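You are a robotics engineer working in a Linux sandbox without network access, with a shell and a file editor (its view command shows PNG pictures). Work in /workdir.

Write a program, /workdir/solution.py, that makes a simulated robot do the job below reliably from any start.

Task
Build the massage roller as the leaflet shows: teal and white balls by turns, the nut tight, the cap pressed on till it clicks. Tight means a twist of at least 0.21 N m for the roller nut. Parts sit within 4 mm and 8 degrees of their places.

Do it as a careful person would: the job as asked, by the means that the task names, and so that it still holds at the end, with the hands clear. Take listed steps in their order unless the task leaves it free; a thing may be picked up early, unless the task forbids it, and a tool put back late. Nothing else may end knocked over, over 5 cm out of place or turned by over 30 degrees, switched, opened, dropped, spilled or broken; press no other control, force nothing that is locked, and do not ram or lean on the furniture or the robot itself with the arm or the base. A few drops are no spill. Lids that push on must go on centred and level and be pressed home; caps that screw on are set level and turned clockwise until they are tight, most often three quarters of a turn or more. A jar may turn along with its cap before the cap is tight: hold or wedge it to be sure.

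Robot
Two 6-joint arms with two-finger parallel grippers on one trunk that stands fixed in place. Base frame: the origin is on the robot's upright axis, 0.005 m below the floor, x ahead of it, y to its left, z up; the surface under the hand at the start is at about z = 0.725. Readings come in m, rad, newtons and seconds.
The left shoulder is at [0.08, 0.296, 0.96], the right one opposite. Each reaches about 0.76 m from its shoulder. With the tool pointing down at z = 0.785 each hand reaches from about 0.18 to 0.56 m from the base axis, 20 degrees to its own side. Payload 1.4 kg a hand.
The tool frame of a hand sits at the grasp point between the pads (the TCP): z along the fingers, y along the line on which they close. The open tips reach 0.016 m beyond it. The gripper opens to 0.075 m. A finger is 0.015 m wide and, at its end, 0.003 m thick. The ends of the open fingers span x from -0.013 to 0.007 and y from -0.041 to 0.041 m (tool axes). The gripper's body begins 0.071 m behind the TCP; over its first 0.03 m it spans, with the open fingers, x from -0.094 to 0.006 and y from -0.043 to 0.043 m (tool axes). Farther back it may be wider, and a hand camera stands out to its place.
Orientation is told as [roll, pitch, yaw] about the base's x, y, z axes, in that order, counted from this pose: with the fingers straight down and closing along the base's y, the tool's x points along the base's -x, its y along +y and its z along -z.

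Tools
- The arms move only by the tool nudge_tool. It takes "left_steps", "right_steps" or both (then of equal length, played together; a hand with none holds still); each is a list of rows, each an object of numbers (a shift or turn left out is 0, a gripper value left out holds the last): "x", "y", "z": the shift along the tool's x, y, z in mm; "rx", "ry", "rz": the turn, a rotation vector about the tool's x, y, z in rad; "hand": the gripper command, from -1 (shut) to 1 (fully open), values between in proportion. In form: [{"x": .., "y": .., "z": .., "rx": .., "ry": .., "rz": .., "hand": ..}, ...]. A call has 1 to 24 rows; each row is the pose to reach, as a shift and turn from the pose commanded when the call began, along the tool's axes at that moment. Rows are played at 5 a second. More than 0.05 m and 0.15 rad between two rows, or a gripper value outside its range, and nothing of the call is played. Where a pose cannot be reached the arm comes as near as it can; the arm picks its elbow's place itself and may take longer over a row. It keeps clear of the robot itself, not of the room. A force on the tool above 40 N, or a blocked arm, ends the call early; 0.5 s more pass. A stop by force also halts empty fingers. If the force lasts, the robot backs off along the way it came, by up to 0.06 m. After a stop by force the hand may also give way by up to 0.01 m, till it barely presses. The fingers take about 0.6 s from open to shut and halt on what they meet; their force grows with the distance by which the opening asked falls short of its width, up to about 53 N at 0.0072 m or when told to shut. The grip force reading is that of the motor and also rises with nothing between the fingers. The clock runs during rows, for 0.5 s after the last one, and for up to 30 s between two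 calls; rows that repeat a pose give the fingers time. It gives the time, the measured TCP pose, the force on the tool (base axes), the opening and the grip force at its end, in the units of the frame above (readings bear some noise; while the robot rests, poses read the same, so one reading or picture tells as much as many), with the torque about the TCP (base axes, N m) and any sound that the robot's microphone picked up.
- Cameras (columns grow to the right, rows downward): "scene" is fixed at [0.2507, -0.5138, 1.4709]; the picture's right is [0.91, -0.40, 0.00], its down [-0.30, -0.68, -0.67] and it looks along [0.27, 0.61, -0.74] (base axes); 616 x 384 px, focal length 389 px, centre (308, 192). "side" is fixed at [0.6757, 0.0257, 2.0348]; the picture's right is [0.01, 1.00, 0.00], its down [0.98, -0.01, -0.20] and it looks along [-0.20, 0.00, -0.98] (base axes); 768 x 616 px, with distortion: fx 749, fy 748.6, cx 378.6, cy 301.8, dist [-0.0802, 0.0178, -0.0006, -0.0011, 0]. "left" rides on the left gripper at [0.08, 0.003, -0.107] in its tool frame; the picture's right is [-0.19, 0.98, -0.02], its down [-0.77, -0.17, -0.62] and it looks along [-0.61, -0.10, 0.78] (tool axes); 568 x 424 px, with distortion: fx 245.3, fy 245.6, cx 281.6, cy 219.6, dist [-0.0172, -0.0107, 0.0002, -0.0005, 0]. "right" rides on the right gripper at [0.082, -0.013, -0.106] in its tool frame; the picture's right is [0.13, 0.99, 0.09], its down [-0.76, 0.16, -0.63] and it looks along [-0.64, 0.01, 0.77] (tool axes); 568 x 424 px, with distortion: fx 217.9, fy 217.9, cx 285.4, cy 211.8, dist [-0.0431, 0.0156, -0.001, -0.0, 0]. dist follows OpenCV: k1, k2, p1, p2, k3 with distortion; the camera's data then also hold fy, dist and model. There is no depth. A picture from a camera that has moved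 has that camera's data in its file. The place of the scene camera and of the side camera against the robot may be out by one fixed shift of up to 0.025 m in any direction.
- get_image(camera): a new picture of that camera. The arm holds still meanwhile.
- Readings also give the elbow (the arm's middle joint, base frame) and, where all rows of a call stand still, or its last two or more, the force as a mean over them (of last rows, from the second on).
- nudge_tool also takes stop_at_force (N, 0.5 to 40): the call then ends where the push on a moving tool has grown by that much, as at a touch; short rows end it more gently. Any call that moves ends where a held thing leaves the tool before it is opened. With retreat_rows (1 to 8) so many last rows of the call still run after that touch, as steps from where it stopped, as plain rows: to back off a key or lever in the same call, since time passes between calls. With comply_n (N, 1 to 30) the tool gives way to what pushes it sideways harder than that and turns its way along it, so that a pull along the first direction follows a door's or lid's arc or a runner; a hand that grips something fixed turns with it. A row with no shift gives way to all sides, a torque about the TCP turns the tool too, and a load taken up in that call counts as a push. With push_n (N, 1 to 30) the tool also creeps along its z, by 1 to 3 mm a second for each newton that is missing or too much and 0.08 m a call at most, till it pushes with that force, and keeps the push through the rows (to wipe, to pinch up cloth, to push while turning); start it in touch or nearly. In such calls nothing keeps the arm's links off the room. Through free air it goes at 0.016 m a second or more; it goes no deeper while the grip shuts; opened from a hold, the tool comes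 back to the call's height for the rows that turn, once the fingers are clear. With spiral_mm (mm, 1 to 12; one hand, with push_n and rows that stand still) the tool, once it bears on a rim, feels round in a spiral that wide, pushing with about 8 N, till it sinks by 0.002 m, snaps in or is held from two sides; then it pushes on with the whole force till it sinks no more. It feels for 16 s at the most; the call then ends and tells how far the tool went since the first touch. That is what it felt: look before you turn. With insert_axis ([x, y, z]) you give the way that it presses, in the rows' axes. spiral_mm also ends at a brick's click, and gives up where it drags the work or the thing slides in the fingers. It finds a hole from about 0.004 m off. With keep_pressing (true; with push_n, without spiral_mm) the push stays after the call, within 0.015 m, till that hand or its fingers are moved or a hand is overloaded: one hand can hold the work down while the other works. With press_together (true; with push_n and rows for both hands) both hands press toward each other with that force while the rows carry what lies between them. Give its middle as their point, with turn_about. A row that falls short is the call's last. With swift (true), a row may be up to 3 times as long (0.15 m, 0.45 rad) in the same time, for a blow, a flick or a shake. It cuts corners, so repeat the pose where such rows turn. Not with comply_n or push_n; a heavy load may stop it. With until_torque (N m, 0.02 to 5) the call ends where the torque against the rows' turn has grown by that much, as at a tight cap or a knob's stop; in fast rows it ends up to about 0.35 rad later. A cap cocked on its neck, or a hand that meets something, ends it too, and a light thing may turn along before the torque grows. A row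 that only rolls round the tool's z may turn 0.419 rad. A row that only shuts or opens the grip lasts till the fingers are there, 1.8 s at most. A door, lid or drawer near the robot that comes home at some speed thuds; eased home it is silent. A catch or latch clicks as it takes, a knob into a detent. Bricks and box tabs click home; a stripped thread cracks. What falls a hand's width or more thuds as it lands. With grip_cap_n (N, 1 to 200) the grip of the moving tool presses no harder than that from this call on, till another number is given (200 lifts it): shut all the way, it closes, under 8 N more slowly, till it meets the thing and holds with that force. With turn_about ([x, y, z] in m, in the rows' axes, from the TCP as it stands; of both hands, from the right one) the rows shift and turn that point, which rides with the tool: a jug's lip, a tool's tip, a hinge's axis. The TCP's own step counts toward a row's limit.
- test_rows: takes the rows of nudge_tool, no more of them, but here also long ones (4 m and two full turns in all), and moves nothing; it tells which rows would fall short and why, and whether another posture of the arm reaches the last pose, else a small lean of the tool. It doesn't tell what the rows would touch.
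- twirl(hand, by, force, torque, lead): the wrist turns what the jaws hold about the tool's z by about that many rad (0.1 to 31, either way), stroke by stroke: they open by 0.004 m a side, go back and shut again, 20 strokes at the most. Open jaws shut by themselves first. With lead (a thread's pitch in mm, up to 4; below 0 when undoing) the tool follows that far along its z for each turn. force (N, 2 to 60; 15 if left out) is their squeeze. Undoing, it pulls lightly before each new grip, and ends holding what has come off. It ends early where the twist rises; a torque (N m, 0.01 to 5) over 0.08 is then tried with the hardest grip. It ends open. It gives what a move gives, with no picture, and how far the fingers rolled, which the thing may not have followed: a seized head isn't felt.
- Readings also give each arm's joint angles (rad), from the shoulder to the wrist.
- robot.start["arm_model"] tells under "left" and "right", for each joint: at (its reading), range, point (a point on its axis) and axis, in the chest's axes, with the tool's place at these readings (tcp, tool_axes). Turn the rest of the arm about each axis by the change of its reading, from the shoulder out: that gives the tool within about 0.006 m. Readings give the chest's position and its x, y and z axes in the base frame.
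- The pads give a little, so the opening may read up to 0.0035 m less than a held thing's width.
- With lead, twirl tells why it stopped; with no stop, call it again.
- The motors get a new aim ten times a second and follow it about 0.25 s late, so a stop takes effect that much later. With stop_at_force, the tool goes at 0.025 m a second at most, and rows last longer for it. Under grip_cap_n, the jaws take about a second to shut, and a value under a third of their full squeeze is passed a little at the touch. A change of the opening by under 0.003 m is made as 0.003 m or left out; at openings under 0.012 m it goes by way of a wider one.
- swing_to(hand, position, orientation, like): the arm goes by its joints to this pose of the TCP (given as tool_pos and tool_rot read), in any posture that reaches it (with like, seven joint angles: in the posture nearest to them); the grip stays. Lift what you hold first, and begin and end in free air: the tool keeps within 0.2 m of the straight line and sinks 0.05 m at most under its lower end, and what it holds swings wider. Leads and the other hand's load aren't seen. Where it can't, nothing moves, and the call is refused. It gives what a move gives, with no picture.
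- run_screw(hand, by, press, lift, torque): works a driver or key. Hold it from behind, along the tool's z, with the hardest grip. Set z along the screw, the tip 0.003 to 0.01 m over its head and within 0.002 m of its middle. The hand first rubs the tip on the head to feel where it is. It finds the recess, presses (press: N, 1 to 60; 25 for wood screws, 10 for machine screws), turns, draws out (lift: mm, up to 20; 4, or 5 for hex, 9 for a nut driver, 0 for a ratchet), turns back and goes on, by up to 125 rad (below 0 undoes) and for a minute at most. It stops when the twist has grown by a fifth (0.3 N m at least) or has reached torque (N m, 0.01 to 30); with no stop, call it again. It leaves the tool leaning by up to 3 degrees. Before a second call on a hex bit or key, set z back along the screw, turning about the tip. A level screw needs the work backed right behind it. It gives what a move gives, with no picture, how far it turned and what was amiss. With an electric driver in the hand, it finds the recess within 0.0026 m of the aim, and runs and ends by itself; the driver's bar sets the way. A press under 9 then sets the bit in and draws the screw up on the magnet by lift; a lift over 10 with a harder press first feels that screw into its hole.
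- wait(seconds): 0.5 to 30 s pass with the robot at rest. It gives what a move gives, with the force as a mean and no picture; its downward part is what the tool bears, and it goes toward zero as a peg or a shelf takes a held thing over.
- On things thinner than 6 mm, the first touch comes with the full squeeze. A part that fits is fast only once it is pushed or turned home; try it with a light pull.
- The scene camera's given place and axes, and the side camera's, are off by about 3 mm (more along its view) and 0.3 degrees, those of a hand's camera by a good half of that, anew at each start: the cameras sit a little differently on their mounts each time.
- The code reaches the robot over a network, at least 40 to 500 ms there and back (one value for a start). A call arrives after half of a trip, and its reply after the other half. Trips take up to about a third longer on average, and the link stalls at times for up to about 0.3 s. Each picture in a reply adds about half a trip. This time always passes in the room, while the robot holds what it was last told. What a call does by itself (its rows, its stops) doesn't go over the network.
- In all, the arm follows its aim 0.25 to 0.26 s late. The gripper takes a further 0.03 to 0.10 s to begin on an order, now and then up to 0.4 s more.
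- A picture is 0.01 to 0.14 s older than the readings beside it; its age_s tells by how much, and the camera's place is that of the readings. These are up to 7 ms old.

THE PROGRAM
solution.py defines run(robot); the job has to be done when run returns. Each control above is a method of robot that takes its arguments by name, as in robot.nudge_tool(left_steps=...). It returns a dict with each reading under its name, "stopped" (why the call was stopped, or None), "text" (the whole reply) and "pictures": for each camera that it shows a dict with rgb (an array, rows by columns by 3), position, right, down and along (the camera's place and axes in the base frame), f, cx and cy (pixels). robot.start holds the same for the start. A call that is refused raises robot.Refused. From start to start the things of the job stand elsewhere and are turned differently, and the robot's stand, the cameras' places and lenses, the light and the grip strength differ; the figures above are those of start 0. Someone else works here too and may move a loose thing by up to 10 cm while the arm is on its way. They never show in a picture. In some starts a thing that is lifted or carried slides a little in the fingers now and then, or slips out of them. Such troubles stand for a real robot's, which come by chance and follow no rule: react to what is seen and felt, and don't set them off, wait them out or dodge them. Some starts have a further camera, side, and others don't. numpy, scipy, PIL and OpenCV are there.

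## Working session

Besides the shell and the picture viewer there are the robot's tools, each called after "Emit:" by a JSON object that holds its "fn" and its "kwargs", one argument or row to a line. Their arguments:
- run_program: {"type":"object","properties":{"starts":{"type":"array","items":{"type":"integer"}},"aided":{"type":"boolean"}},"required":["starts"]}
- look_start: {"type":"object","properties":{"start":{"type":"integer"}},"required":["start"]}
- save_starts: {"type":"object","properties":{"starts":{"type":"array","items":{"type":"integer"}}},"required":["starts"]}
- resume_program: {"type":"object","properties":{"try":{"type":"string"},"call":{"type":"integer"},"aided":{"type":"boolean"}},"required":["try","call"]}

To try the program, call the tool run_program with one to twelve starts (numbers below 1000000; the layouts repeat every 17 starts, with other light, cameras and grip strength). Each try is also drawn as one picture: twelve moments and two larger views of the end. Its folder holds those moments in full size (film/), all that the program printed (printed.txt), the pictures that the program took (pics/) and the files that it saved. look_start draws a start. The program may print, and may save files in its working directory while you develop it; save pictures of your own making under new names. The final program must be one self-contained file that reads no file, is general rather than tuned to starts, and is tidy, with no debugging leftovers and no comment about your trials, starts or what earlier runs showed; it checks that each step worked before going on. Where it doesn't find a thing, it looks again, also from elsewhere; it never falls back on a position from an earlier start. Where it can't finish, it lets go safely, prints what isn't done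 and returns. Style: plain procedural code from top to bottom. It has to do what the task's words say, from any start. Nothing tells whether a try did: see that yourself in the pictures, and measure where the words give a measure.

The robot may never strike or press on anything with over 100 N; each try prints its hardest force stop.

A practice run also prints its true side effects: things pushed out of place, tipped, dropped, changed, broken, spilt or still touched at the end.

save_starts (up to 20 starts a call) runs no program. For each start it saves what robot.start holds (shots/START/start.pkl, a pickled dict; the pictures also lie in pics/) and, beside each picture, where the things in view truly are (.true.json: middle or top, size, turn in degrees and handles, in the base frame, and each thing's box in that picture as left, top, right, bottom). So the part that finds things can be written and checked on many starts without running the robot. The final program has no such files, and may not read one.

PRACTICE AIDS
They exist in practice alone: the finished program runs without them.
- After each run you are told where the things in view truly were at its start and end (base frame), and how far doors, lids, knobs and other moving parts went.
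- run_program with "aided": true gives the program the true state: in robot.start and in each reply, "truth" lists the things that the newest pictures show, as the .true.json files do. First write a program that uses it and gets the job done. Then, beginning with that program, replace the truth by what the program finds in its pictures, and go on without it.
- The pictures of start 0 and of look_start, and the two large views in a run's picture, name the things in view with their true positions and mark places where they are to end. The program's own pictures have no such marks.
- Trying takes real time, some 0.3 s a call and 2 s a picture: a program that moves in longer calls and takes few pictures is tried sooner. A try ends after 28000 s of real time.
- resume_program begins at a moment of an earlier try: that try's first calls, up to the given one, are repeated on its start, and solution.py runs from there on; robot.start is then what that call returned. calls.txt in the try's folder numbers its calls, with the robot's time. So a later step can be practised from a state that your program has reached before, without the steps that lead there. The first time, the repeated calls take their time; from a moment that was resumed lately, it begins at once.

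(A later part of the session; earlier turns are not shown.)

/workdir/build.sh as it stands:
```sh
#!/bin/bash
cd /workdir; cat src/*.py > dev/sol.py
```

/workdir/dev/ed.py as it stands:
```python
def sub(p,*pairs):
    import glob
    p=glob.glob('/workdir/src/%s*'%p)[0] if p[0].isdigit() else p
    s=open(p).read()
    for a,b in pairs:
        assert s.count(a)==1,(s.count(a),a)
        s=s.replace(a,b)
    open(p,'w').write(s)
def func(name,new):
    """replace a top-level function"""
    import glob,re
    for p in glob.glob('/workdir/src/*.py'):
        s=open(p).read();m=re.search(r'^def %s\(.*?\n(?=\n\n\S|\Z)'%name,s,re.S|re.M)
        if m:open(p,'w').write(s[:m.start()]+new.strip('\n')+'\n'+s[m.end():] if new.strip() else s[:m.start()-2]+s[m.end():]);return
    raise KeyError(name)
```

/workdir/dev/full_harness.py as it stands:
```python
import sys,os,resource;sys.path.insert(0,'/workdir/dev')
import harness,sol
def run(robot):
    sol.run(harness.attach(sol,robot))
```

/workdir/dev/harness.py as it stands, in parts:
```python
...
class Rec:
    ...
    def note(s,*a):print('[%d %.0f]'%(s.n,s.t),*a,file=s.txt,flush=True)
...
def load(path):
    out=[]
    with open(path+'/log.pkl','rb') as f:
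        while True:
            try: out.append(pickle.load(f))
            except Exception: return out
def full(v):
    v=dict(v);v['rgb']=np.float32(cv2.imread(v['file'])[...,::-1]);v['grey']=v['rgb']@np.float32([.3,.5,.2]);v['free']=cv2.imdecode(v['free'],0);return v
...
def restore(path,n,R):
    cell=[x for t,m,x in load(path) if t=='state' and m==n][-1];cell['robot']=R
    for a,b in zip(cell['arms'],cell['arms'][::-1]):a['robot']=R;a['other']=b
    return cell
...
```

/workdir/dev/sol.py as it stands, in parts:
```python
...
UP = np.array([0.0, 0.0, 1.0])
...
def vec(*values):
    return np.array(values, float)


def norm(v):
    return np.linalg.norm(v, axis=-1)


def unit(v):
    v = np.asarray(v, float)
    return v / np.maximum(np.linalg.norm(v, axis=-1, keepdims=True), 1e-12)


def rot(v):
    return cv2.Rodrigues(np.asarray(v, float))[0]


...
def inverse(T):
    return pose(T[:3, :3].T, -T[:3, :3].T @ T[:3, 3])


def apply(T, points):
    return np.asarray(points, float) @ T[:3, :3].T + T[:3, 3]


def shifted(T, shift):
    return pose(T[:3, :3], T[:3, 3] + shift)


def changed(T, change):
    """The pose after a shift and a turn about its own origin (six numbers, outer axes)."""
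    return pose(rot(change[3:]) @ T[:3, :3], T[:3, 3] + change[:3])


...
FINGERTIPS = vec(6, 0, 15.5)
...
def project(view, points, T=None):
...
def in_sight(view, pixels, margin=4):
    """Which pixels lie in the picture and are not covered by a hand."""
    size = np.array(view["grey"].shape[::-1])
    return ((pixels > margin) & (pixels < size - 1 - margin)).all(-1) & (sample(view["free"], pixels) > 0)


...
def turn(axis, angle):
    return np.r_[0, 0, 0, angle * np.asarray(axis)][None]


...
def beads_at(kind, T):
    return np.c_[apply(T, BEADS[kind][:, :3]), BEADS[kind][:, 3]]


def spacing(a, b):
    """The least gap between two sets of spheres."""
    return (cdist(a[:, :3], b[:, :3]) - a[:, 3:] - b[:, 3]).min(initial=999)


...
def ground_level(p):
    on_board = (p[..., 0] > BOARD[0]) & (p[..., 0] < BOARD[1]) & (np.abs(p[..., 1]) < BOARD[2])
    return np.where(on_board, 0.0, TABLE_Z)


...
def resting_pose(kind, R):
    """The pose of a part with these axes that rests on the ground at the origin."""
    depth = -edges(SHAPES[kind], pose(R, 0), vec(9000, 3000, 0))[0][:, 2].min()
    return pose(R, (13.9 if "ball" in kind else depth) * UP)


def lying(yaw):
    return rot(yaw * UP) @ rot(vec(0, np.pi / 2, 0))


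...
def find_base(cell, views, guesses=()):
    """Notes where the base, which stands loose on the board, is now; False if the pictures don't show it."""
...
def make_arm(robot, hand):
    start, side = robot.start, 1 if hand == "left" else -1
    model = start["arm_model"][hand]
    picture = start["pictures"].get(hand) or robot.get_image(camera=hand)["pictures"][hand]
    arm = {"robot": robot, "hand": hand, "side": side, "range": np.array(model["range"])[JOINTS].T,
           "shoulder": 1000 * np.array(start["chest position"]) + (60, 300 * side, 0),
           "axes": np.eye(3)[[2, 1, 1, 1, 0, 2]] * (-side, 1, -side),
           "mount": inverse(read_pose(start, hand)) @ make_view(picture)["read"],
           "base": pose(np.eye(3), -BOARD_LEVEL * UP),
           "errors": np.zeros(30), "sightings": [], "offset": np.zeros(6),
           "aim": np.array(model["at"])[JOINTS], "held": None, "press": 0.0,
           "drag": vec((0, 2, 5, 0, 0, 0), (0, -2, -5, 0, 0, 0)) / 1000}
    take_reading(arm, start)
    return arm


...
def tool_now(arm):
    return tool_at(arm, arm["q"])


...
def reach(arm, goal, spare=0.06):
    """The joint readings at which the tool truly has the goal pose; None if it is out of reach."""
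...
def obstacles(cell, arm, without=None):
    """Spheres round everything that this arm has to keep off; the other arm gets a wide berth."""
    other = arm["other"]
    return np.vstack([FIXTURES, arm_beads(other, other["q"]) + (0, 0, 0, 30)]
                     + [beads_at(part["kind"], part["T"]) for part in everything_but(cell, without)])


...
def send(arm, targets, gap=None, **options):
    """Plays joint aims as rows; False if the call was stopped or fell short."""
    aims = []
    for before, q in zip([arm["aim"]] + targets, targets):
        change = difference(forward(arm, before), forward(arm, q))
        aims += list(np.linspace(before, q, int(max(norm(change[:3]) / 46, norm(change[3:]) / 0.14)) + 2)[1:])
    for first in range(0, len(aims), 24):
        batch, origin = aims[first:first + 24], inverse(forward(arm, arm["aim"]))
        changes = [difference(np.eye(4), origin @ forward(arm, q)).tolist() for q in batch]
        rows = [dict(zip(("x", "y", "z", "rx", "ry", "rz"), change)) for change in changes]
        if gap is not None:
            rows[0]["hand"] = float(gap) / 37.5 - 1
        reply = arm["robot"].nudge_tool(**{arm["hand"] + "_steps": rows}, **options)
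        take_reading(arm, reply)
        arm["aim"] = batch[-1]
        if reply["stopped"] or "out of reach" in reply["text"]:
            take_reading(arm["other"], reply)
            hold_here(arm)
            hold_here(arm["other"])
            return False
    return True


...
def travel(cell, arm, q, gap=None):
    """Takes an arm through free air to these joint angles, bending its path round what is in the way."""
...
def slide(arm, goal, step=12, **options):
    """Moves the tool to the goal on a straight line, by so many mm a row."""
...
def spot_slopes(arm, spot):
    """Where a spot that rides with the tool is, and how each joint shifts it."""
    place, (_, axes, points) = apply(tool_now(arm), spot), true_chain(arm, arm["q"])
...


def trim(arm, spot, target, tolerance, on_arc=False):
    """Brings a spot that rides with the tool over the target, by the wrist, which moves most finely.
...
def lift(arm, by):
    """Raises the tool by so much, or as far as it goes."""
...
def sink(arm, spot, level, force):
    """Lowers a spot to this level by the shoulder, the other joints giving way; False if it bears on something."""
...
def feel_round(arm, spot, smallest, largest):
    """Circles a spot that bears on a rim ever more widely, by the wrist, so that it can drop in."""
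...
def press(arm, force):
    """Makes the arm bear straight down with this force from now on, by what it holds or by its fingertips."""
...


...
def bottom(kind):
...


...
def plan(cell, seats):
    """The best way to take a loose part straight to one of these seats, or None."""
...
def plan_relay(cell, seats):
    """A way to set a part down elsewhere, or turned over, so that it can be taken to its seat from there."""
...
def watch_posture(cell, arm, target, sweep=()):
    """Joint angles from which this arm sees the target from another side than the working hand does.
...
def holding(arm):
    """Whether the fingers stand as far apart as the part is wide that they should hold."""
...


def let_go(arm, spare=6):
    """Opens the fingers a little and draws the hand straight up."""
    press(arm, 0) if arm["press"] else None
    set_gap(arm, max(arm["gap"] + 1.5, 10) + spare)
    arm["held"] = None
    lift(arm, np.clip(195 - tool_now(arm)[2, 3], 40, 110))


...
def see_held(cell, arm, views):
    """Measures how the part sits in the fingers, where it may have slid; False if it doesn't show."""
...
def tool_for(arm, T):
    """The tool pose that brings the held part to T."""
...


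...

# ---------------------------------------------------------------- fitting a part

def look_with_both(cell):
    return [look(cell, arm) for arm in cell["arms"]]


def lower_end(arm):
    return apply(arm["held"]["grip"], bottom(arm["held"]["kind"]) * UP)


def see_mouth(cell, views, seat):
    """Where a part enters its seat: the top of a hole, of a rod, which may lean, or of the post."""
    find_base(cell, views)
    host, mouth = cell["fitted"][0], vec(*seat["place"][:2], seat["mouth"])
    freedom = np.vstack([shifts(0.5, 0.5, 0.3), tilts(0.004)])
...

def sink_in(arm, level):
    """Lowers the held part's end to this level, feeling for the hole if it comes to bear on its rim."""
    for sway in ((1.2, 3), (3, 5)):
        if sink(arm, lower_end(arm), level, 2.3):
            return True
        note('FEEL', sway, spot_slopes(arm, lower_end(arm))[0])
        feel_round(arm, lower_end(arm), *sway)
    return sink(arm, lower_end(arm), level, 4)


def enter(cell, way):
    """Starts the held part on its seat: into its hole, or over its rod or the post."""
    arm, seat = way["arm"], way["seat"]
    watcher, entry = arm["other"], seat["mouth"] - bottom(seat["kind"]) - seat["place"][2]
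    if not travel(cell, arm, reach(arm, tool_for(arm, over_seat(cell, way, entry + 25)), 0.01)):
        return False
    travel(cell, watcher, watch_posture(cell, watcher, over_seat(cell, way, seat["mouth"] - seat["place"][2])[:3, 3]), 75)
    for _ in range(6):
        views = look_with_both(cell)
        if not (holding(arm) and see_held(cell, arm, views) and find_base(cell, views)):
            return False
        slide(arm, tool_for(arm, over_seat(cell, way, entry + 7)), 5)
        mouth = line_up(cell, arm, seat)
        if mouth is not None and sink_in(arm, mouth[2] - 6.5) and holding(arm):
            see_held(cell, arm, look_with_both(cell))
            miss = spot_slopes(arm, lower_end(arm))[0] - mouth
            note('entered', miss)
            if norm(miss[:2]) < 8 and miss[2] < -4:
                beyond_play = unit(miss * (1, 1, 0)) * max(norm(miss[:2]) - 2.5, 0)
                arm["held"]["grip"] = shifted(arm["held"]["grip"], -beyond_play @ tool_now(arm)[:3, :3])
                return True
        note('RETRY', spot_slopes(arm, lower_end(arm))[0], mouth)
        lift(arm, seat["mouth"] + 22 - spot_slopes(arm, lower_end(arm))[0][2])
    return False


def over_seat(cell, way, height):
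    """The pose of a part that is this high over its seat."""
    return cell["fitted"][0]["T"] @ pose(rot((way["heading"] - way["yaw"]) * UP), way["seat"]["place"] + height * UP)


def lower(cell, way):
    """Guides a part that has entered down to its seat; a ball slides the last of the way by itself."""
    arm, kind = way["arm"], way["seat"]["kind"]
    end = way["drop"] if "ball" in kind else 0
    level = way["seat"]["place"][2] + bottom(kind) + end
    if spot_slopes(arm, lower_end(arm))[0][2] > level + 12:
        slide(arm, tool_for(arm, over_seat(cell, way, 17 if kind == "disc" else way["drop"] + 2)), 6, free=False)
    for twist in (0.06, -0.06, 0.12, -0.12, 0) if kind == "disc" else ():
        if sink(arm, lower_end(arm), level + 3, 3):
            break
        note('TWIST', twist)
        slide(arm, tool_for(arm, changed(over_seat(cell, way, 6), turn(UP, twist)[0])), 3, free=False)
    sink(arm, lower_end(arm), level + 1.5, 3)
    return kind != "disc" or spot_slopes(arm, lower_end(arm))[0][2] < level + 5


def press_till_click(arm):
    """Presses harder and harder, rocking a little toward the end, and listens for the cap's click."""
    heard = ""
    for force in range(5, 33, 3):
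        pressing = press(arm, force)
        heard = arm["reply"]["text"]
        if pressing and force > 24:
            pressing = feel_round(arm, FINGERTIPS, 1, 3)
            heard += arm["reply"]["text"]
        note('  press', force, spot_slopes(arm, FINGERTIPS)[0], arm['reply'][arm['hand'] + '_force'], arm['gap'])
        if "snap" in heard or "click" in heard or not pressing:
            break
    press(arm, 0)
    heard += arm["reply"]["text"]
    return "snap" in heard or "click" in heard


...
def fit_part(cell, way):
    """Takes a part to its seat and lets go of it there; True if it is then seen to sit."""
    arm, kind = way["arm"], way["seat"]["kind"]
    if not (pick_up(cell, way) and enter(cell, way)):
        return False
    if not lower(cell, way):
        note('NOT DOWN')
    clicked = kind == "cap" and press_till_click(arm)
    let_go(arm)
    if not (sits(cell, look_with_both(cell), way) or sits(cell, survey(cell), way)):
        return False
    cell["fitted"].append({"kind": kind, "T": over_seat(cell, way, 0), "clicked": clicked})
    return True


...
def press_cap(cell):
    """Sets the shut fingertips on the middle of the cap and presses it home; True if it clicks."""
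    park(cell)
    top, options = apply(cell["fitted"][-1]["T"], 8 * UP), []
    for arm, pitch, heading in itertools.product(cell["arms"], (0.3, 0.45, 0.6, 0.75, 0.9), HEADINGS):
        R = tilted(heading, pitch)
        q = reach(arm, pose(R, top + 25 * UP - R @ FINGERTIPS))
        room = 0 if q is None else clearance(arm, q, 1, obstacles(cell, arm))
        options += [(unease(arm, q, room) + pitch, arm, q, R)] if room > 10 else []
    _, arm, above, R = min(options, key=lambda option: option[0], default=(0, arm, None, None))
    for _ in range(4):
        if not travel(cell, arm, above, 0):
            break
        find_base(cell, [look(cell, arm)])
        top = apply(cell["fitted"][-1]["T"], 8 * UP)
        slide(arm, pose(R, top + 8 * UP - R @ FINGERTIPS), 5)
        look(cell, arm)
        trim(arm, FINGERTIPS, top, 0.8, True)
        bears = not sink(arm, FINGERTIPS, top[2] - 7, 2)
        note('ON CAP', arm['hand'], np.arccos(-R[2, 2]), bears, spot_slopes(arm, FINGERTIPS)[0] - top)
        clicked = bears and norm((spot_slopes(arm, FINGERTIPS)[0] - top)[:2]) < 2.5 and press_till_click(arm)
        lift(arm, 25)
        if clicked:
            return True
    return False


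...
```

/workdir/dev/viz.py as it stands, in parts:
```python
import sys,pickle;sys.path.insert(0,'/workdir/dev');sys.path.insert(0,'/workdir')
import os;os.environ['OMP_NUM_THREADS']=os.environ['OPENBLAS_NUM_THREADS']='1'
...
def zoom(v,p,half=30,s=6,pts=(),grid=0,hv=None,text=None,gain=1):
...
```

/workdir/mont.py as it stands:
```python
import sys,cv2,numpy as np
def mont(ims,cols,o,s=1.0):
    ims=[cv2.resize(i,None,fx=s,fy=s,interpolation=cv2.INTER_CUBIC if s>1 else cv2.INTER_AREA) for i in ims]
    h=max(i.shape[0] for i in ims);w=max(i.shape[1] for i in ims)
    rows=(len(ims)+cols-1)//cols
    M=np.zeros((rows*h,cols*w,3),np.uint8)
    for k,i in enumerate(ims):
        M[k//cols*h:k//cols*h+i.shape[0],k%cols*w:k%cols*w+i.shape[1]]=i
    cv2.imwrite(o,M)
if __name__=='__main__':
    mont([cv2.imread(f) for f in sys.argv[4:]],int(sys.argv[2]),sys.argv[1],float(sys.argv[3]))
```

```bash
cd /workdir && grep -h REPLY runs/02[34]*/dev.txt | sed -E 's/^\[[0-9 ]+\] //' | cut -c1-110 | sed -E 's/[0-9.]+/N/g' | sort | uniq -c | sort -rn | head -12
cat > /tmp/e.py <<'E'
import sys;sys.path.insert(0,'/workdir/dev')
from ed import *
sub('40',('"held": None, "press": 0.0,','"held": None, "press": 0.0, "clicked": False,'))
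sub('50',('''        arm["aim"] = batch[-1]
''','''        arm["aim"] = batch[-1]
        arm["clicked"] |= "snap" in reply["text"] or "click" in reply["text"]
'''))
func('line_up','''
def line_up(cell, arm, seat, aim):
    """Brings the held part's lower end over the seat, as both cameras see it; returns the mouth, or None."""
    tolerance = 1.3 if seat["kind"] == "rod" else 0.6
    for _ in range(3):
        views = look_with_both(cell)
        if not see_held(cell, arm, views):
            return None
        mouth = see_mouth(cell, views, seat)
        before = end_now(arm)
        trim(arm, lower_end(arm), mouth + aim, tolerance, True)
        note('trimmed by', end_now(arm) - before, 'over', before[2] - mouth[2], 'mouth', mouth)
        if norm(end_now(arm) - before) < 2.5 * tolerance:
            break
    return mouth
''')
func('lower_end','''
def lower_end(arm):
    return apply(arm["held"]["grip"], bottom(arm["held"]["kind"]) * UP)


def end_now(arm):
    return apply(tool_now(arm), lower_end(arm))
''')
func('sink_in','''
def sink_in(arm, level):
    """Lowers the held part's end to this level, feeling for the hole if it comes to bear on its rim."""
    if sink(arm, lower_end(arm), level, 2):
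        return True
    note('FEEL', end_now(arm))
    return feel_round(arm, lower_end(arm), 1.5, 4) and sink(arm, lower_end(arm), level, 3)
''')
func('enter','''
def enter(cell, way):
    """Starts the held part on its seat: into its hole, or over its rod or the post."""
    arm, seat = way["arm"], way["seat"]
    watcher, entry = arm["other"], seat["mouth"] - bottom(seat["kind"]) - seat["place"][2]
    if not travel(cell, arm, reach(arm, tool_for(arm, over_seat(cell, way, entry + 25)), 0.01)):
        return False
    travel(cell, watcher, watch_posture(cell, watcher, over_seat(cell, way, seat["mouth"] - seat["place"][2])[:3, 3]), 75)
    arm["clicked"] = False
    for aim in AIMS @ rot(-way["heading"] * UP):
        views = look_with_both(cell)
        if not (holding(arm) and see_held(cell, arm, views) and find_base(cell, views)):
            return False
        slide(arm, tool_for(arm, over_seat(cell, way, entry + 7)), 5)
        mouth = line_up(cell, arm, seat, aim)
        sunk = mouth is not None and sink_in(arm, mouth[2] - 6.5)
        if arm["clicked"]:      # it is fast: lifting it now would lift the base
            return True
        if sunk and holding(arm):
            see_held(cell, arm, look_with_both(cell))
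            miss = (end_now(arm) - over_seat(cell, way, 0)[:3, 3]) * (1, 1, 0)
            note('entered', end_now(arm) - mouth)
            if norm(miss) < (8 if "ball" in seat["kind"] else 6) and end_now(arm)[2] < mouth[2] - 4:
                beyond_play = unit(miss) * max(norm(miss) - 3.5, 0)
                arm["held"]["grip"] = shifted(arm["held"]["grip"], -beyond_play @ tool_now(arm)[:3, :3])
                return True
        note('RETRY', end_now(arm), mouth)
        lift(arm, seat["mouth"] + 22 - end_now(arm)[2])
    return False
''')
func('lower','''
def lower(cell, way):
    """Guides a part that has entered down to its seat; a ball slides the last of the way by itself."""
    arm, kind = way["arm"], way["seat"]["kind"]
    level = way["seat"]["place"][2] + bottom(kind) + (way["drop"] if "ball" in kind else 0)
    if end_now(arm)[2] > level + 12:
        slide(arm, tool_for(arm, over_seat(cell, way, 17 if kind == "disc" else way["drop"] + 2)), 6, free=False)
    for twist in (0.06, -0.06, 0.12, -0.12, 0.18, -0.18, 0) if kind == "disc" else ():
        if sink(arm, lower_end(arm), level + 3, 3):
            break
        note('TWIST', twist)
        slide(arm, tool_for(arm, changed(over_seat(cell, way, 6), turn(UP, twist)[0])), 3, free=False)
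    sink(arm, lower_end(arm), level + 1.5, 3)
''')
func('press_till_click','''
def press_till_click(arm):
    """Presses harder and harder, rocking a little toward the end, and listens for the cap's click."""
    for force in range(5, 33, 3):
        if arm["clicked"] or not press(arm, force) or force > 24 and not feel_round(arm, FINGERTIPS, 1, 3):
            break
        note('  press', force, spot_slopes(arm, FINGERTIPS)[0], arm['reply'][arm['hand'] + '_force'], arm['gap'])
    press(arm, 0)
    return arm["clicked"]
''')
sub('70',('''    if not lower(cell, way):
        note('NOT DOWN')
''','''    lower(cell, way)
'''),
('''# ---------------------------------------------------------------- fitting a part

''','''# ---------------------------------------------------------------- fitting a part

# Where a part is aimed, try after try, along the hand's heading and across it. Most aims fall short,
# since a part that bears on a rim creeps ahead as the wrist gives way.
AIMS = vec((-0.3, 0, 0), (-2.2, 0, 0), (-1.2, 1.8, 0), (-1.2, -1.8, 0), (1.4, 0, 0), (-4.2, 0, 0), (-0.8, 0, 0))


'''),
('''    press(arm, 0) if arm["press"] else None
''','''    if arm["press"]:
        press(arm, 0)
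'''),
('''        bears = not sink(arm, FINGERTIPS, top[2] - 7, 2)
''','''        arm["clicked"] = False
        bears = not sink(arm, FINGERTIPS, top[2] - 7, 2)
'''),
('''        clicked = bears and norm((spot_slopes(arm, FINGERTIPS)[0] - top)[:2]) < 2.5 and press_till_click(arm)
        lift(arm, 25)
        if clicked:
''','''        if bears and norm((apply(tool_now(arm), FINGERTIPS) - top)[:2]) < 2.5:
            press_till_click(arm)
        lift(arm, 25)
        if arm["clicked"]:
'''))
E
python /tmp/e.py && ./build.sh && cat dev/viz.py | head -40
```

```text
      8 REPLY nudge_tool right hand out of reach, approached as far as the arm can: row N (row N: the arm would meet
      8 REPLY nudge_tool heard: snap
import sys,pickle;sys.path.insert(0,'/workdir/dev');sys.path.insert(0,'/workdir')
import os;os.environ['OMP_NUM_THREADS']=os.environ['OPENBLAS_NUM_THREADS']='1'
from sol import *
from mont import mont
np.set_printoptions(suppress=True,linewidth=170,precision=2)
def frame(v,p):
    d=unit(p-v['T'][:3,3]);r=unit(np.cross(d,UP));return r,np.cross(r,d),d
def zoom(v,p,half=30,s=6,pts=(),grid=0,hv=None,text=None,gain=1):
    p=vec(*p);r,u,d=frame(v,p);hv=hv or half
    a=(np.arange(int(2*half*s))+.5)/s-half;b=(np.arange(int(2*hv*s))+.5)/s-hv
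    P=p+a[None,:,None]*r-b[:,None,None]*u
    im=cv2.remap(np.float32(v['rgb']),np.float32(project(v,P)),None,cv2.INTER_CUBIC)
    im=np.ascontiguousarray(np.uint8(np.clip(im*gain,0,255))[...,::-1]);e=v['T'][:3,3];D=norm(p-e)
    for k,X in enumerate(pts):
        X=np.reshape(X,(-1,3))-e;X=X*(D/(X@d))[:,None]
        for x,y in zip((X@r+half)*s-.5,(hv-X@u)*s-.5):
            if abs(x)<5e3 and abs(y)<5e3:cv2.circle(im,(int(x*16),int(y*16)),10,[(0,0,255),(0,255,0),(255,0,255),(0,255,255),(255,100,0)][k%5],-1,cv2.LINE_AA,4)
    if text is not None:cv2.putText(im,str(text),(3,13),0,.45,(0,255,255),1,cv2.LINE_AA)
    return im
def thaw(v):
    v['rgb']=np.float32(v['rgb']);v['grey']=v['rgb']@LUMA
    if 'free' not in v:v['free']=np.ones(v['grey'].shape,np.uint8)
    return v
def over(v,parts=(),s=1.0,T=None):
    im=np.ascontiguousarray(np.uint8(np.clip(v['rgb']*(0.6+0.4*v['free'][...,None]),0,255))[...,::-1]);im=cv2.resize(im,None,fx=s,fy=s)
    T=v['T'] if T is None else T;eye=T[:3,3]
    P=[(np.vstack([board_lines(eye)[0],PEGS]),(0,0,255))]
    for q in parts:
        e=edges(SHAPES[q['kind']],q['T'],eye)[0];P.append((e[~hides(SHAPES[q['kind']],q['T'],e,eye,-.2)],(255,0,0)))
    for X,c in P:
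        if len(X):
          for x,y in (project(v,X,T)+.5)*s-.5:
            if abs(x)<5e3 and abs(y)<5e3:cv2.circle(im,(int(x*16),int(y*16)),10,c,-1,cv2.LINE_AA,4)
    cv2.putText(im,'%s %s'%(v.get('n'),v.get('score')),(3,13),0,.45,(0,255,255),1,cv2.LINE_AA)
    return im
```

```bash
cd /workdir && cat > dev/t61.py <<'E'
from viz import *
import harness as H,time,sol
sol.note=lambda *a:None
def show(tag,cell,seats):
    t=time.time();way=plan(cell,seats);t1=time.time()-t;r='direct'
    if not way:way=plan_relay(cell,seats);r='relay'
    print(tag,r,'%.0f %.0f s'%(t1,time.time()-t),way and (way['arm']['hand'],way['part']['T'][:3,3].round(),'pitch %.2f cost %.1f toolz'%(way['pitch'],way['cost']),way['tool'][:3,2],way['rest'][:3,2:].T.ravel().round(1) if 'rest' in way else ''),flush=True)
    return way
if __name__=='__main__':
  for r,n in(('023_start5',617),('023_start12',260)):
    cell=H.restore('runs/'+r,n,None);cell['failed']=[]
    kinds={s['kind'] for s in cell['seats']}
    print(r,kinds,[(p['T'][:3,3].round(),p['T'][:3,2]) for p in cell['loose'] if p['kind'] in kinds])
    for k in range(3):
        w=show(r,cell,cell['seats'])
        if w:cell['failed'].append(w['tool'])
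E
python dev/t61.py 2>&1 | sed -E 's/array//g'
```

```text
023_start5 {'white ball', 'teal ball'} [(([-221.,  270.,    6.]), ([-0.39,  0.88,  0.27])), (([ -89., -312.,    7.]), ([-0.54, -0.84,  0.03]))]
023_start5 direct 1 1 s ('right', ([ -89., -312.,    7.]), 'pitch 0.90 cost 4.1 toolz', ([ 0.28,  0.53, -0.8 ]), '')
023_start5 direct 1 1 s ('right', ([ -89., -312.,    7.]), 'pitch 1.05 cost 6.6 toolz', ([-0.33, -0.41, -0.85]), '')
023_start5 direct 1 1 s ('right', ([ -89., -312.,    7.]), 'pitch 0.90 cost 9.4 toolz', ([ 0.48,  0.4 , -0.78]), '')
023_start12 {'white ball', 'teal ball'} [(([-152.,   98.,   14.]), ([0., 0., 1.])), (([-80., -73.,  15.]), ([0., 0., 1.])), (([-70., 106.,  15.]), ([0., 0., 1.])), (([-68., 152.,  15.]), ([0., 0., 1.])), (([-26., 271.,   7.]), ([-0.02,  0.56,  0.83])), (([-126.,  167.,   14.]), ([0., 0., 1.])), (([-138.,  228.,   14.]), ([0., 0., 1.])), (([ -51., -181.,   15.]), ([0., 0., 1.])), (([-191., -274.,    6.]), ([0., 0., 1.])), (([ -34., -287.,    6.]), ([0., 0., 1.])), (([-215., -125.,    6.]), ([0., 0., 1.]))]
023_start12 direct 7 7 s ('right', ([-215., -125.,    6.]), 'pitch 0.60 cost 2.7 toolz', ([ 0.09,  0.56, -0.83]), '')
023_start12 direct 7 7 s ('right', ([ -51., -181.,   15.]), 'pitch 0.60 cost 2.7 toolz', ([ 0.17,  0.54, -0.83]), '')
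023_start12 direct 7 7 s ('right', ([-191., -274.,    6.]), 'pitch 0.60 cost 2.8 toolz', ([ 0.26, -0.5 , -0.83]), '')
```

```bash
cd /workdir && cat > dev/t62.py <<'E'
from t61 import *
L=H.load('runs/023_start1');S=[(n,x) for t,n,x in L if t=='state' and 'seats' in x]
rng=np.random.default_rng(int(sys.argv[1]))
cases=[('rod','lie'),('white ball','lie'),('cap','lie'),('cap','flip'),('nut','flip')]
for kind,how in [cases[int(c)] for c in sys.argv[2]]:
    n=[n for n,x in S if any(s['kind']==kind for s in x['seats'])][0 if kind=='nut' else -1]
    for k in range(6):
        cell=H.restore('runs/023_start1',n,None);cell['failed']=[]
        cell['loose']=[p for p in cell['loose'] if p['kind'] not in {s['kind'] for s in cell['seats']}]
        while 1:
            p=rng.uniform((-200,-290,0),(100,290,0));R=lying(rng.uniform(0,6.3)) if how=='lie' else FINGERS_DOWN
            part={'kind':kind,'T':shifted(resting_pose(kind,R),p+ground_level(p)*UP)}
            if spacing(beads_at(kind,part['T']),obstacles(cell,cell['arms'][0]))>0:break
        cell['loose'].append(part);show('%s %s %s %s'%(kind,how,p[:2].round(),R[:2,2].round(1)),cell,cell['seats'])
E
(timeout 550 python dev/t62.py 0 012 > /tmp/a.txt 2>&1 &  timeout 550 python dev/t62.py 0 34 > /tmp/b.txt 2>&1; wait); cat /tmp/a.txt /tmp/b.txt | sed -E 's/array//g; s/[()]//g; s/ +/ /g'
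```

```text
rod lie [ -9. -134.] [1. 0.1] relay 0 10 s 'right', [ -9., -134., 4.], 'pitch -1.20 cost 8.4 toolz', [ 0.36, 0.04, -0.93], [ -0.7, -0.7, 0. , -141.5, -58.4, 3.9]
rod lie [ 44. 239.] [-0.1 -1. ] direct 0 0 s 'left', [ 44., 239., 4.], 'pitch 1.20 cost 8.2 toolz', [ 0.24, -0.39, -0.89], ''
rod lie [-37. 252.] [1. 0.] relay 0 1 s None
rod lie [ 57. -271.] [0.4 0.9] direct 0 0 s 'right', [ 57., -271., -4.], 'pitch 1.05 cost 12.7 toolz', [ 0.22, 0.44, -0.87], ''
rod lie [-192. -218.] [-0.6 -0.8] relay 0 1 s None
rod lie [-15. -67.] [ 1. -0.1] relay 0 11 s 'right', [-15., -67., 4.], 'pitch 1.80 cost 22.9 toolz', [ 0.24, 0.13, -0.96], [ 0.9, 0.5, 0. , -132.1, 49.2, 3.9]
white ball lie [ 6. 87.] [-0.8 0.6] direct 0 0 s 'right', [ 6., 87., 14.], 'pitch 1.05 cost 7.1 toolz', [ 0.55, -0.11, -0.82], ''
white ball lie [-159. 128.] [-0.4 0.9] direct 1 1 s 'right', [-159., 128., 14.], 'pitch 0.90 cost 5.0 toolz', [-0.23, 0.58, -0.78], ''
white ball lie [ -29. -103.] [-0.5 0.8] direct 0 0 s 'right', [ -29., -103., 14.], 'pitch 1.05 cost 11.8 toolz', [ 0.07, 0.63, -0.77], ''
white ball lie [-83. 226.] [-0.7 -0.7] direct 0 0 s 'left', [-83., 226., 14.], 'pitch 0.90 cost 8.6 toolz', [ 0.35, 0.53, -0.77], ''
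white ball lie [-175. 193.] [0.1 1. ] direct 0 0 s 'left', [-175., 193., 6.], 'pitch 1.05 cost 7.9 toolz', [ 0.17, 0.49, -0.86], ''
white ball lie [-65. 172.] [0.9 0.3] direct 0 0 s 'left', [-65., 172., 14.], 'pitch 1.35 cost 12.9 toolz', [-0.11, -0.36, -0.93], ''
cap lie [ -79. -175.] [-0.9 -0.5] relay 0 8 s 'right', [ -79., -175., 8.], 'pitch -1.50 cost 10.4 toolz', [ 0.14, -0.1 , -0.99], [ -0.9, 0.5, 0. , -128.5, -41.9, 8.3]
cap lie [ -90. -229.] [ 0.9 -0.4] direct 0 0 s 'right', [ -90., -229., 8.], 'pitch 1.35 cost 9.2 toolz', [-0.2 , 0.09, -0.98], ''
cap lie [-68. 264.] [-0.9 0.4] relay 0 7 s 'left', [-68., 264., 0.], 'pitch -1.20 cost 10.8 toolz', [ 0.26, -0.29, -0.92], [ -0.5, 0.9, 0. , -127. , -41. , 8.3]
cap lie [-14. 287.] [-1. 0.2] relay 0 7 s 'left', [-14., 287., 0.], 'pitch -1.20 cost 10.7 toolz', [ 0.42, 0.19, -0.89], [ -0.8, 0.6, 0. , -111.3, 41.5, 8.3]
cap lie [-76. 136.] [ 0.9 -0.4] relay 0 5 s 'left', [-76., 136., 8.], 'pitch 1.80 cost 11.2 toolz', [ 0.21, -0.09, -0.97], [ -0.3, -1. , 0. , -131.6, 71.5, 8.3]
cap lie [-166. 133.] [ 1. -0.2] direct 0 0 s 'left', [-166., 133., 0.], 'pitch 1.50 cost 11.1 toolz', [-0.07, 0.01, -1. ], ''
cap flip [ -9. -134.] [0. 0.] relay 0 10 s 'right', [ -9., -134., 8.], 'pitch -2.25 cost 13.7 toolz', [ 0.12, 0.77, -0.63], [ 0.4, -0.9, 0. , -137.5, -207.1, 8.3]
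cap flip [-195. 182.] [0. 0.] relay 0 7 s 'right', [-195., 182., 0.], 'pitch -2.25 cost 19.1 toolz', [ 0.46, 0.63, -0.63], [ -0.3, 0.9, 0. , -83.2, -95.1, 8.3]
cap flip [-18. 133.] [0. 0.] relay 0 9 s 'right', [-18., 133., 8.], 'pitch -2.25 cost 12.4 toolz', [ 0.77, -0.12, -0.63], [ -0.6, 0.8, 0. , -109.7, -35.1, 8.3]
cap flip [ 81. 183.] [0. 0.] relay 0 6 s 'left', [ 81., 183., 8.], 'pitch -2.25 cost 12.5 toolz', [ 0.69, -0.35, -0.63], [ -0.6, -0.8, 0. , -139.1, 51.2, 8.3]
cap flip [ 57. -271.] [0. 0.] relay 0 8 s 'right', [ 57., -271., 0.], 'pitch -2.25 cost 16.7 toolz', [ 0.77, -0.12, -0.63], [ 0.5, -0.8, 0. , -136.7, -50.8, 8.3]
cap flip [-147. 211.] [0. 0.] relay 0 10 s 'left', [-147., 211., 8.], 'pitch 2.40 cost 12.6 toolz', [ 0.55, 0.4 , -0.74], [ 0.4, -0.9, 0. , -138.8, 59.8, 8.3]
nut flip [-110. -45.] [0. 0.] relay 0 9 s 'right', [-110., -45., 4.], 'pitch 2.55 cost 11.3 toolz', [ 0.5 , -0.25, -0.83], [ 0.5, 0.9, 0. , -99.3, 47.4, 14.7]
nut flip [-163. 99.] [0. 0.] relay 0 7 s 'right', [-163., 99., 4.], 'pitch -2.25 cost 10.0 toolz', [ 0.74, 0.24, -0.63], [ -0.6, 0.8, 0. , -126.3, -25. , 14.7]
nut flip [ 94. 108.] [0. 0.] relay 0 0 s None
nut flip [-93. 41.] [0. 0.] relay 0 9 s 'right', [-93., 41., 4.], 'pitch -2.25 cost 9.8 toolz', [ 0.46, 0.63, -0.63], [ -0.6, 0.8, 0. , -126.3, -25. , 14.7]
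nut flip [-22. -94.] [0. 0.] relay 0 9 s 'right', [-22., -94., 4.], 'pitch -2.25 cost 9.9 toolz', [ 0.74, 0.24, -0.63], [ 0.7, -0.7, 0. , -143.4, -43.9, 14.7]
nut flip [ 67. -158.] [0. 0.] relay 0 7 s 'right', [ 67., -158., 4.], 'pitch -2.25 cost 11.1 toolz', [ 0.63, 0.46, -0.63], [ 0.2, -1. , 0. , -135.3, -209.5, 14.7]
```

```bash
cd /workdir && cat > dev/final.py <<'E'
import re,glob,sys
s=''.join(open(p).read() for p in sorted(glob.glob('/workdir/src/*.py')))
s=''.join(l for l in s.splitlines(True) if not re.match(r"\s*(note\(|mark\(|put\(|cell\['(seats|undone)'\])",l))
assert not re.search(r'\b(note|mark|put)\(',s)
open(sys.argv[1],'w').write(s)
print(len(s.splitlines()),'lines, longest',max(map(len,s.splitlines())))
E
python dev/final.py /tmp/final.py && python -m pyflakes /tmp/final.py 2>&1 | head; python -c "
import ast,re
s=open('/tmp/final.py').read();t=ast.parse(s)
names=[n.name for n in t.body if isinstance(n,ast.FunctionDef)]+[x.id for n in t.body if isinstance(n,ast.Assign) for x in ast.walk(n.targets[0]) if isinstance(x,ast.Name)]
print([n for n in names if len(re.findall(r'\b'+n+r'\b',s))<2])"; ls shots shots/3 shots/3/pics; grep -h "MARK" runs/023_start1/dev.txt | tail -1; free -m
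```

```text
1866 lines, longest 125
python3.13: No module named pyflakes
[]
shots:
0
1
10
11
12
13
14
15
16
2
3
4
5
6
7
8
9

shots/3:
pics
start.pkl

shots/3/pics:
000_left.json
000_left.png
000_left.true.json
000_right.json
000_right.png
000_right.true.json
000_scene.json
000_scene.png
000_scene.true.json
000_side.json
000_side.png
000_side.true.json
[1066 1769] MARK part cpu 126
               total        used        free      shared  buff/cache   available
Mem:            3984         372        3536          13         311        3611
Swap:              0           0           0
```

```bash
cd /workdir && python - <<'E'
import cv2,numpy as np
from mont import mont
ims=[]
for s in range(17):
    im=cv2.imread(f'shots/{s}/pics/000_scene.png');ims.append(cv2.resize(im[30:330,330:616],None,fx=.9,fy=.9,interpolation=cv2.INTER_AREA))
mont(ims,6,'v/a.png')
E
```

```text
(no output)
```

View /workdir/v/a.png

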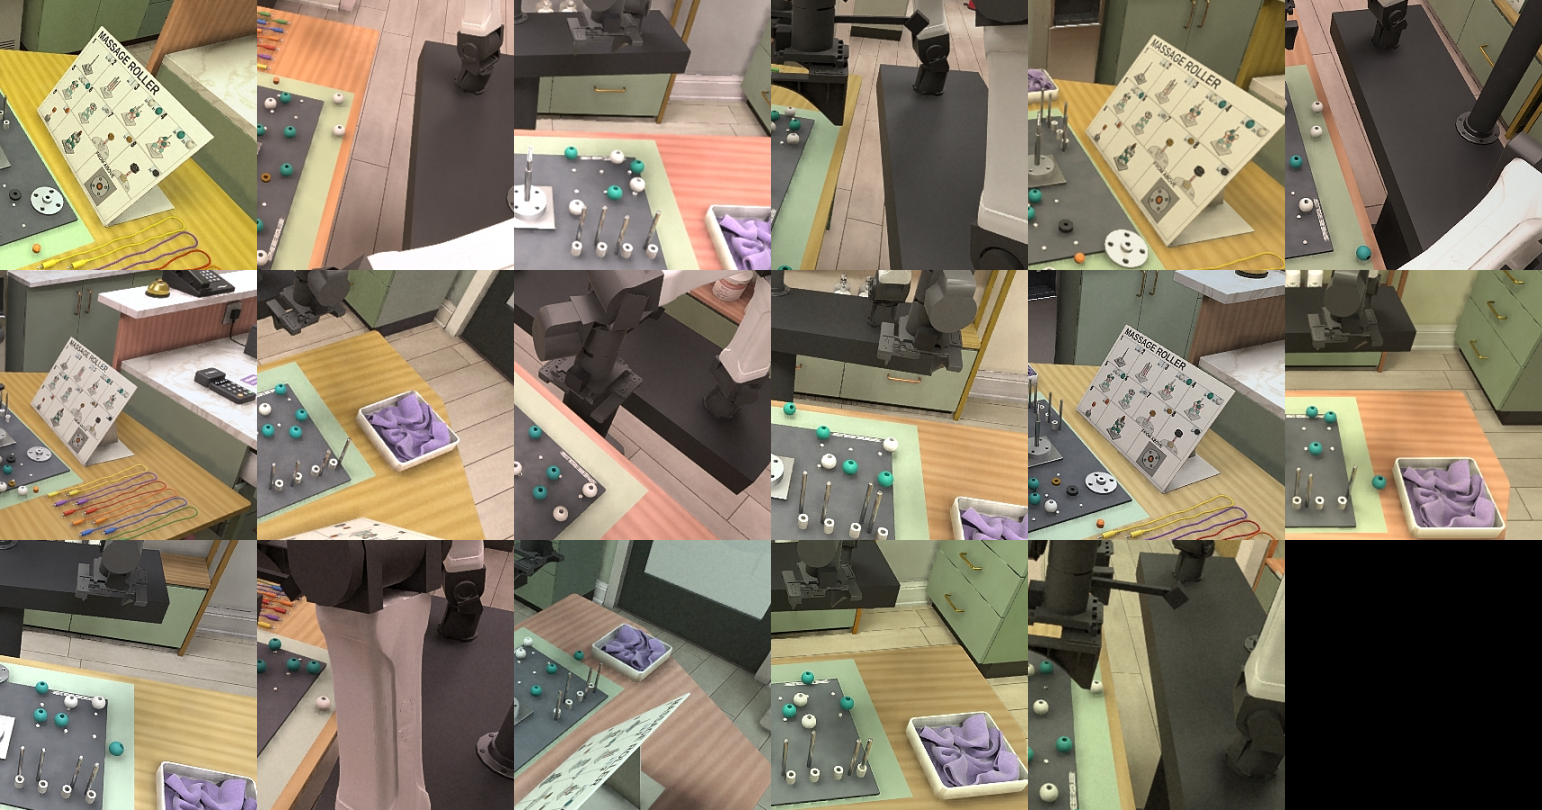

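```bash
cd /workdir && cat > dev/t63.py <<'E'
from viz import *
import harness as H,glob
ims=[]
for r in sorted(glob.glob('runs/%s_*'%sys.argv[1])):
    V=H.views(r);c=vec(215,0,125);P=c+vec(*[(z*.45,y,z) for y in(-110,-50,0,50,110) for z in(-50,0,50)]);best=[]
    for v in V:
        if v['camera']=='scene':continue
        w=dict(v,free=cv2.imdecode(v['free'],0));w['grey']=w['free']
        if (apply(inverse(v['T']),P)[:,2]>50).all():best.append((in_sight(w,project(v,P)).mean()*3-norm(v['T'][:3,3]-c)/300,v['n'],v))
    v=H.full(max(best)[2]);ims.append(zoom(v,c,140,1.75,hv=95,text=r[5:]))
mont(ims,3,'v/a.png')
E
python dev/t63.py 023
```

```text
(no output)
```

View /workdir/v/a.png

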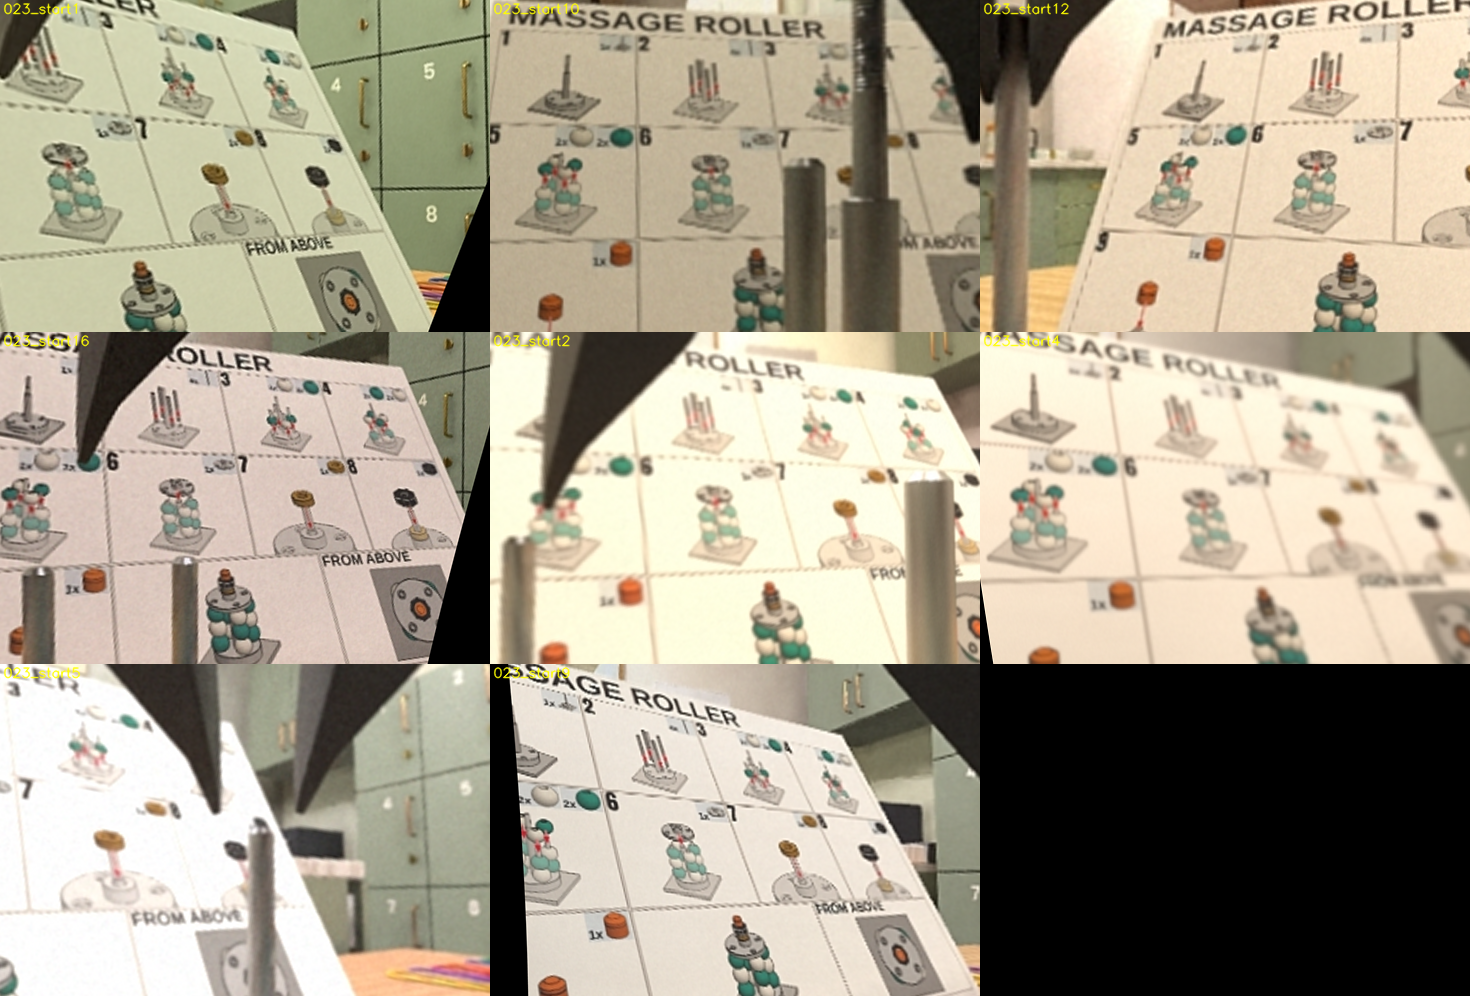

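```bash
cd /workdir && ./build.sh && cp dev/full_harness.py solution.py && cp -r src old/src_025 && df -h /workdir | tail -1
```

```text
/dev/vda        252G  3.8G   78G   5% /
```

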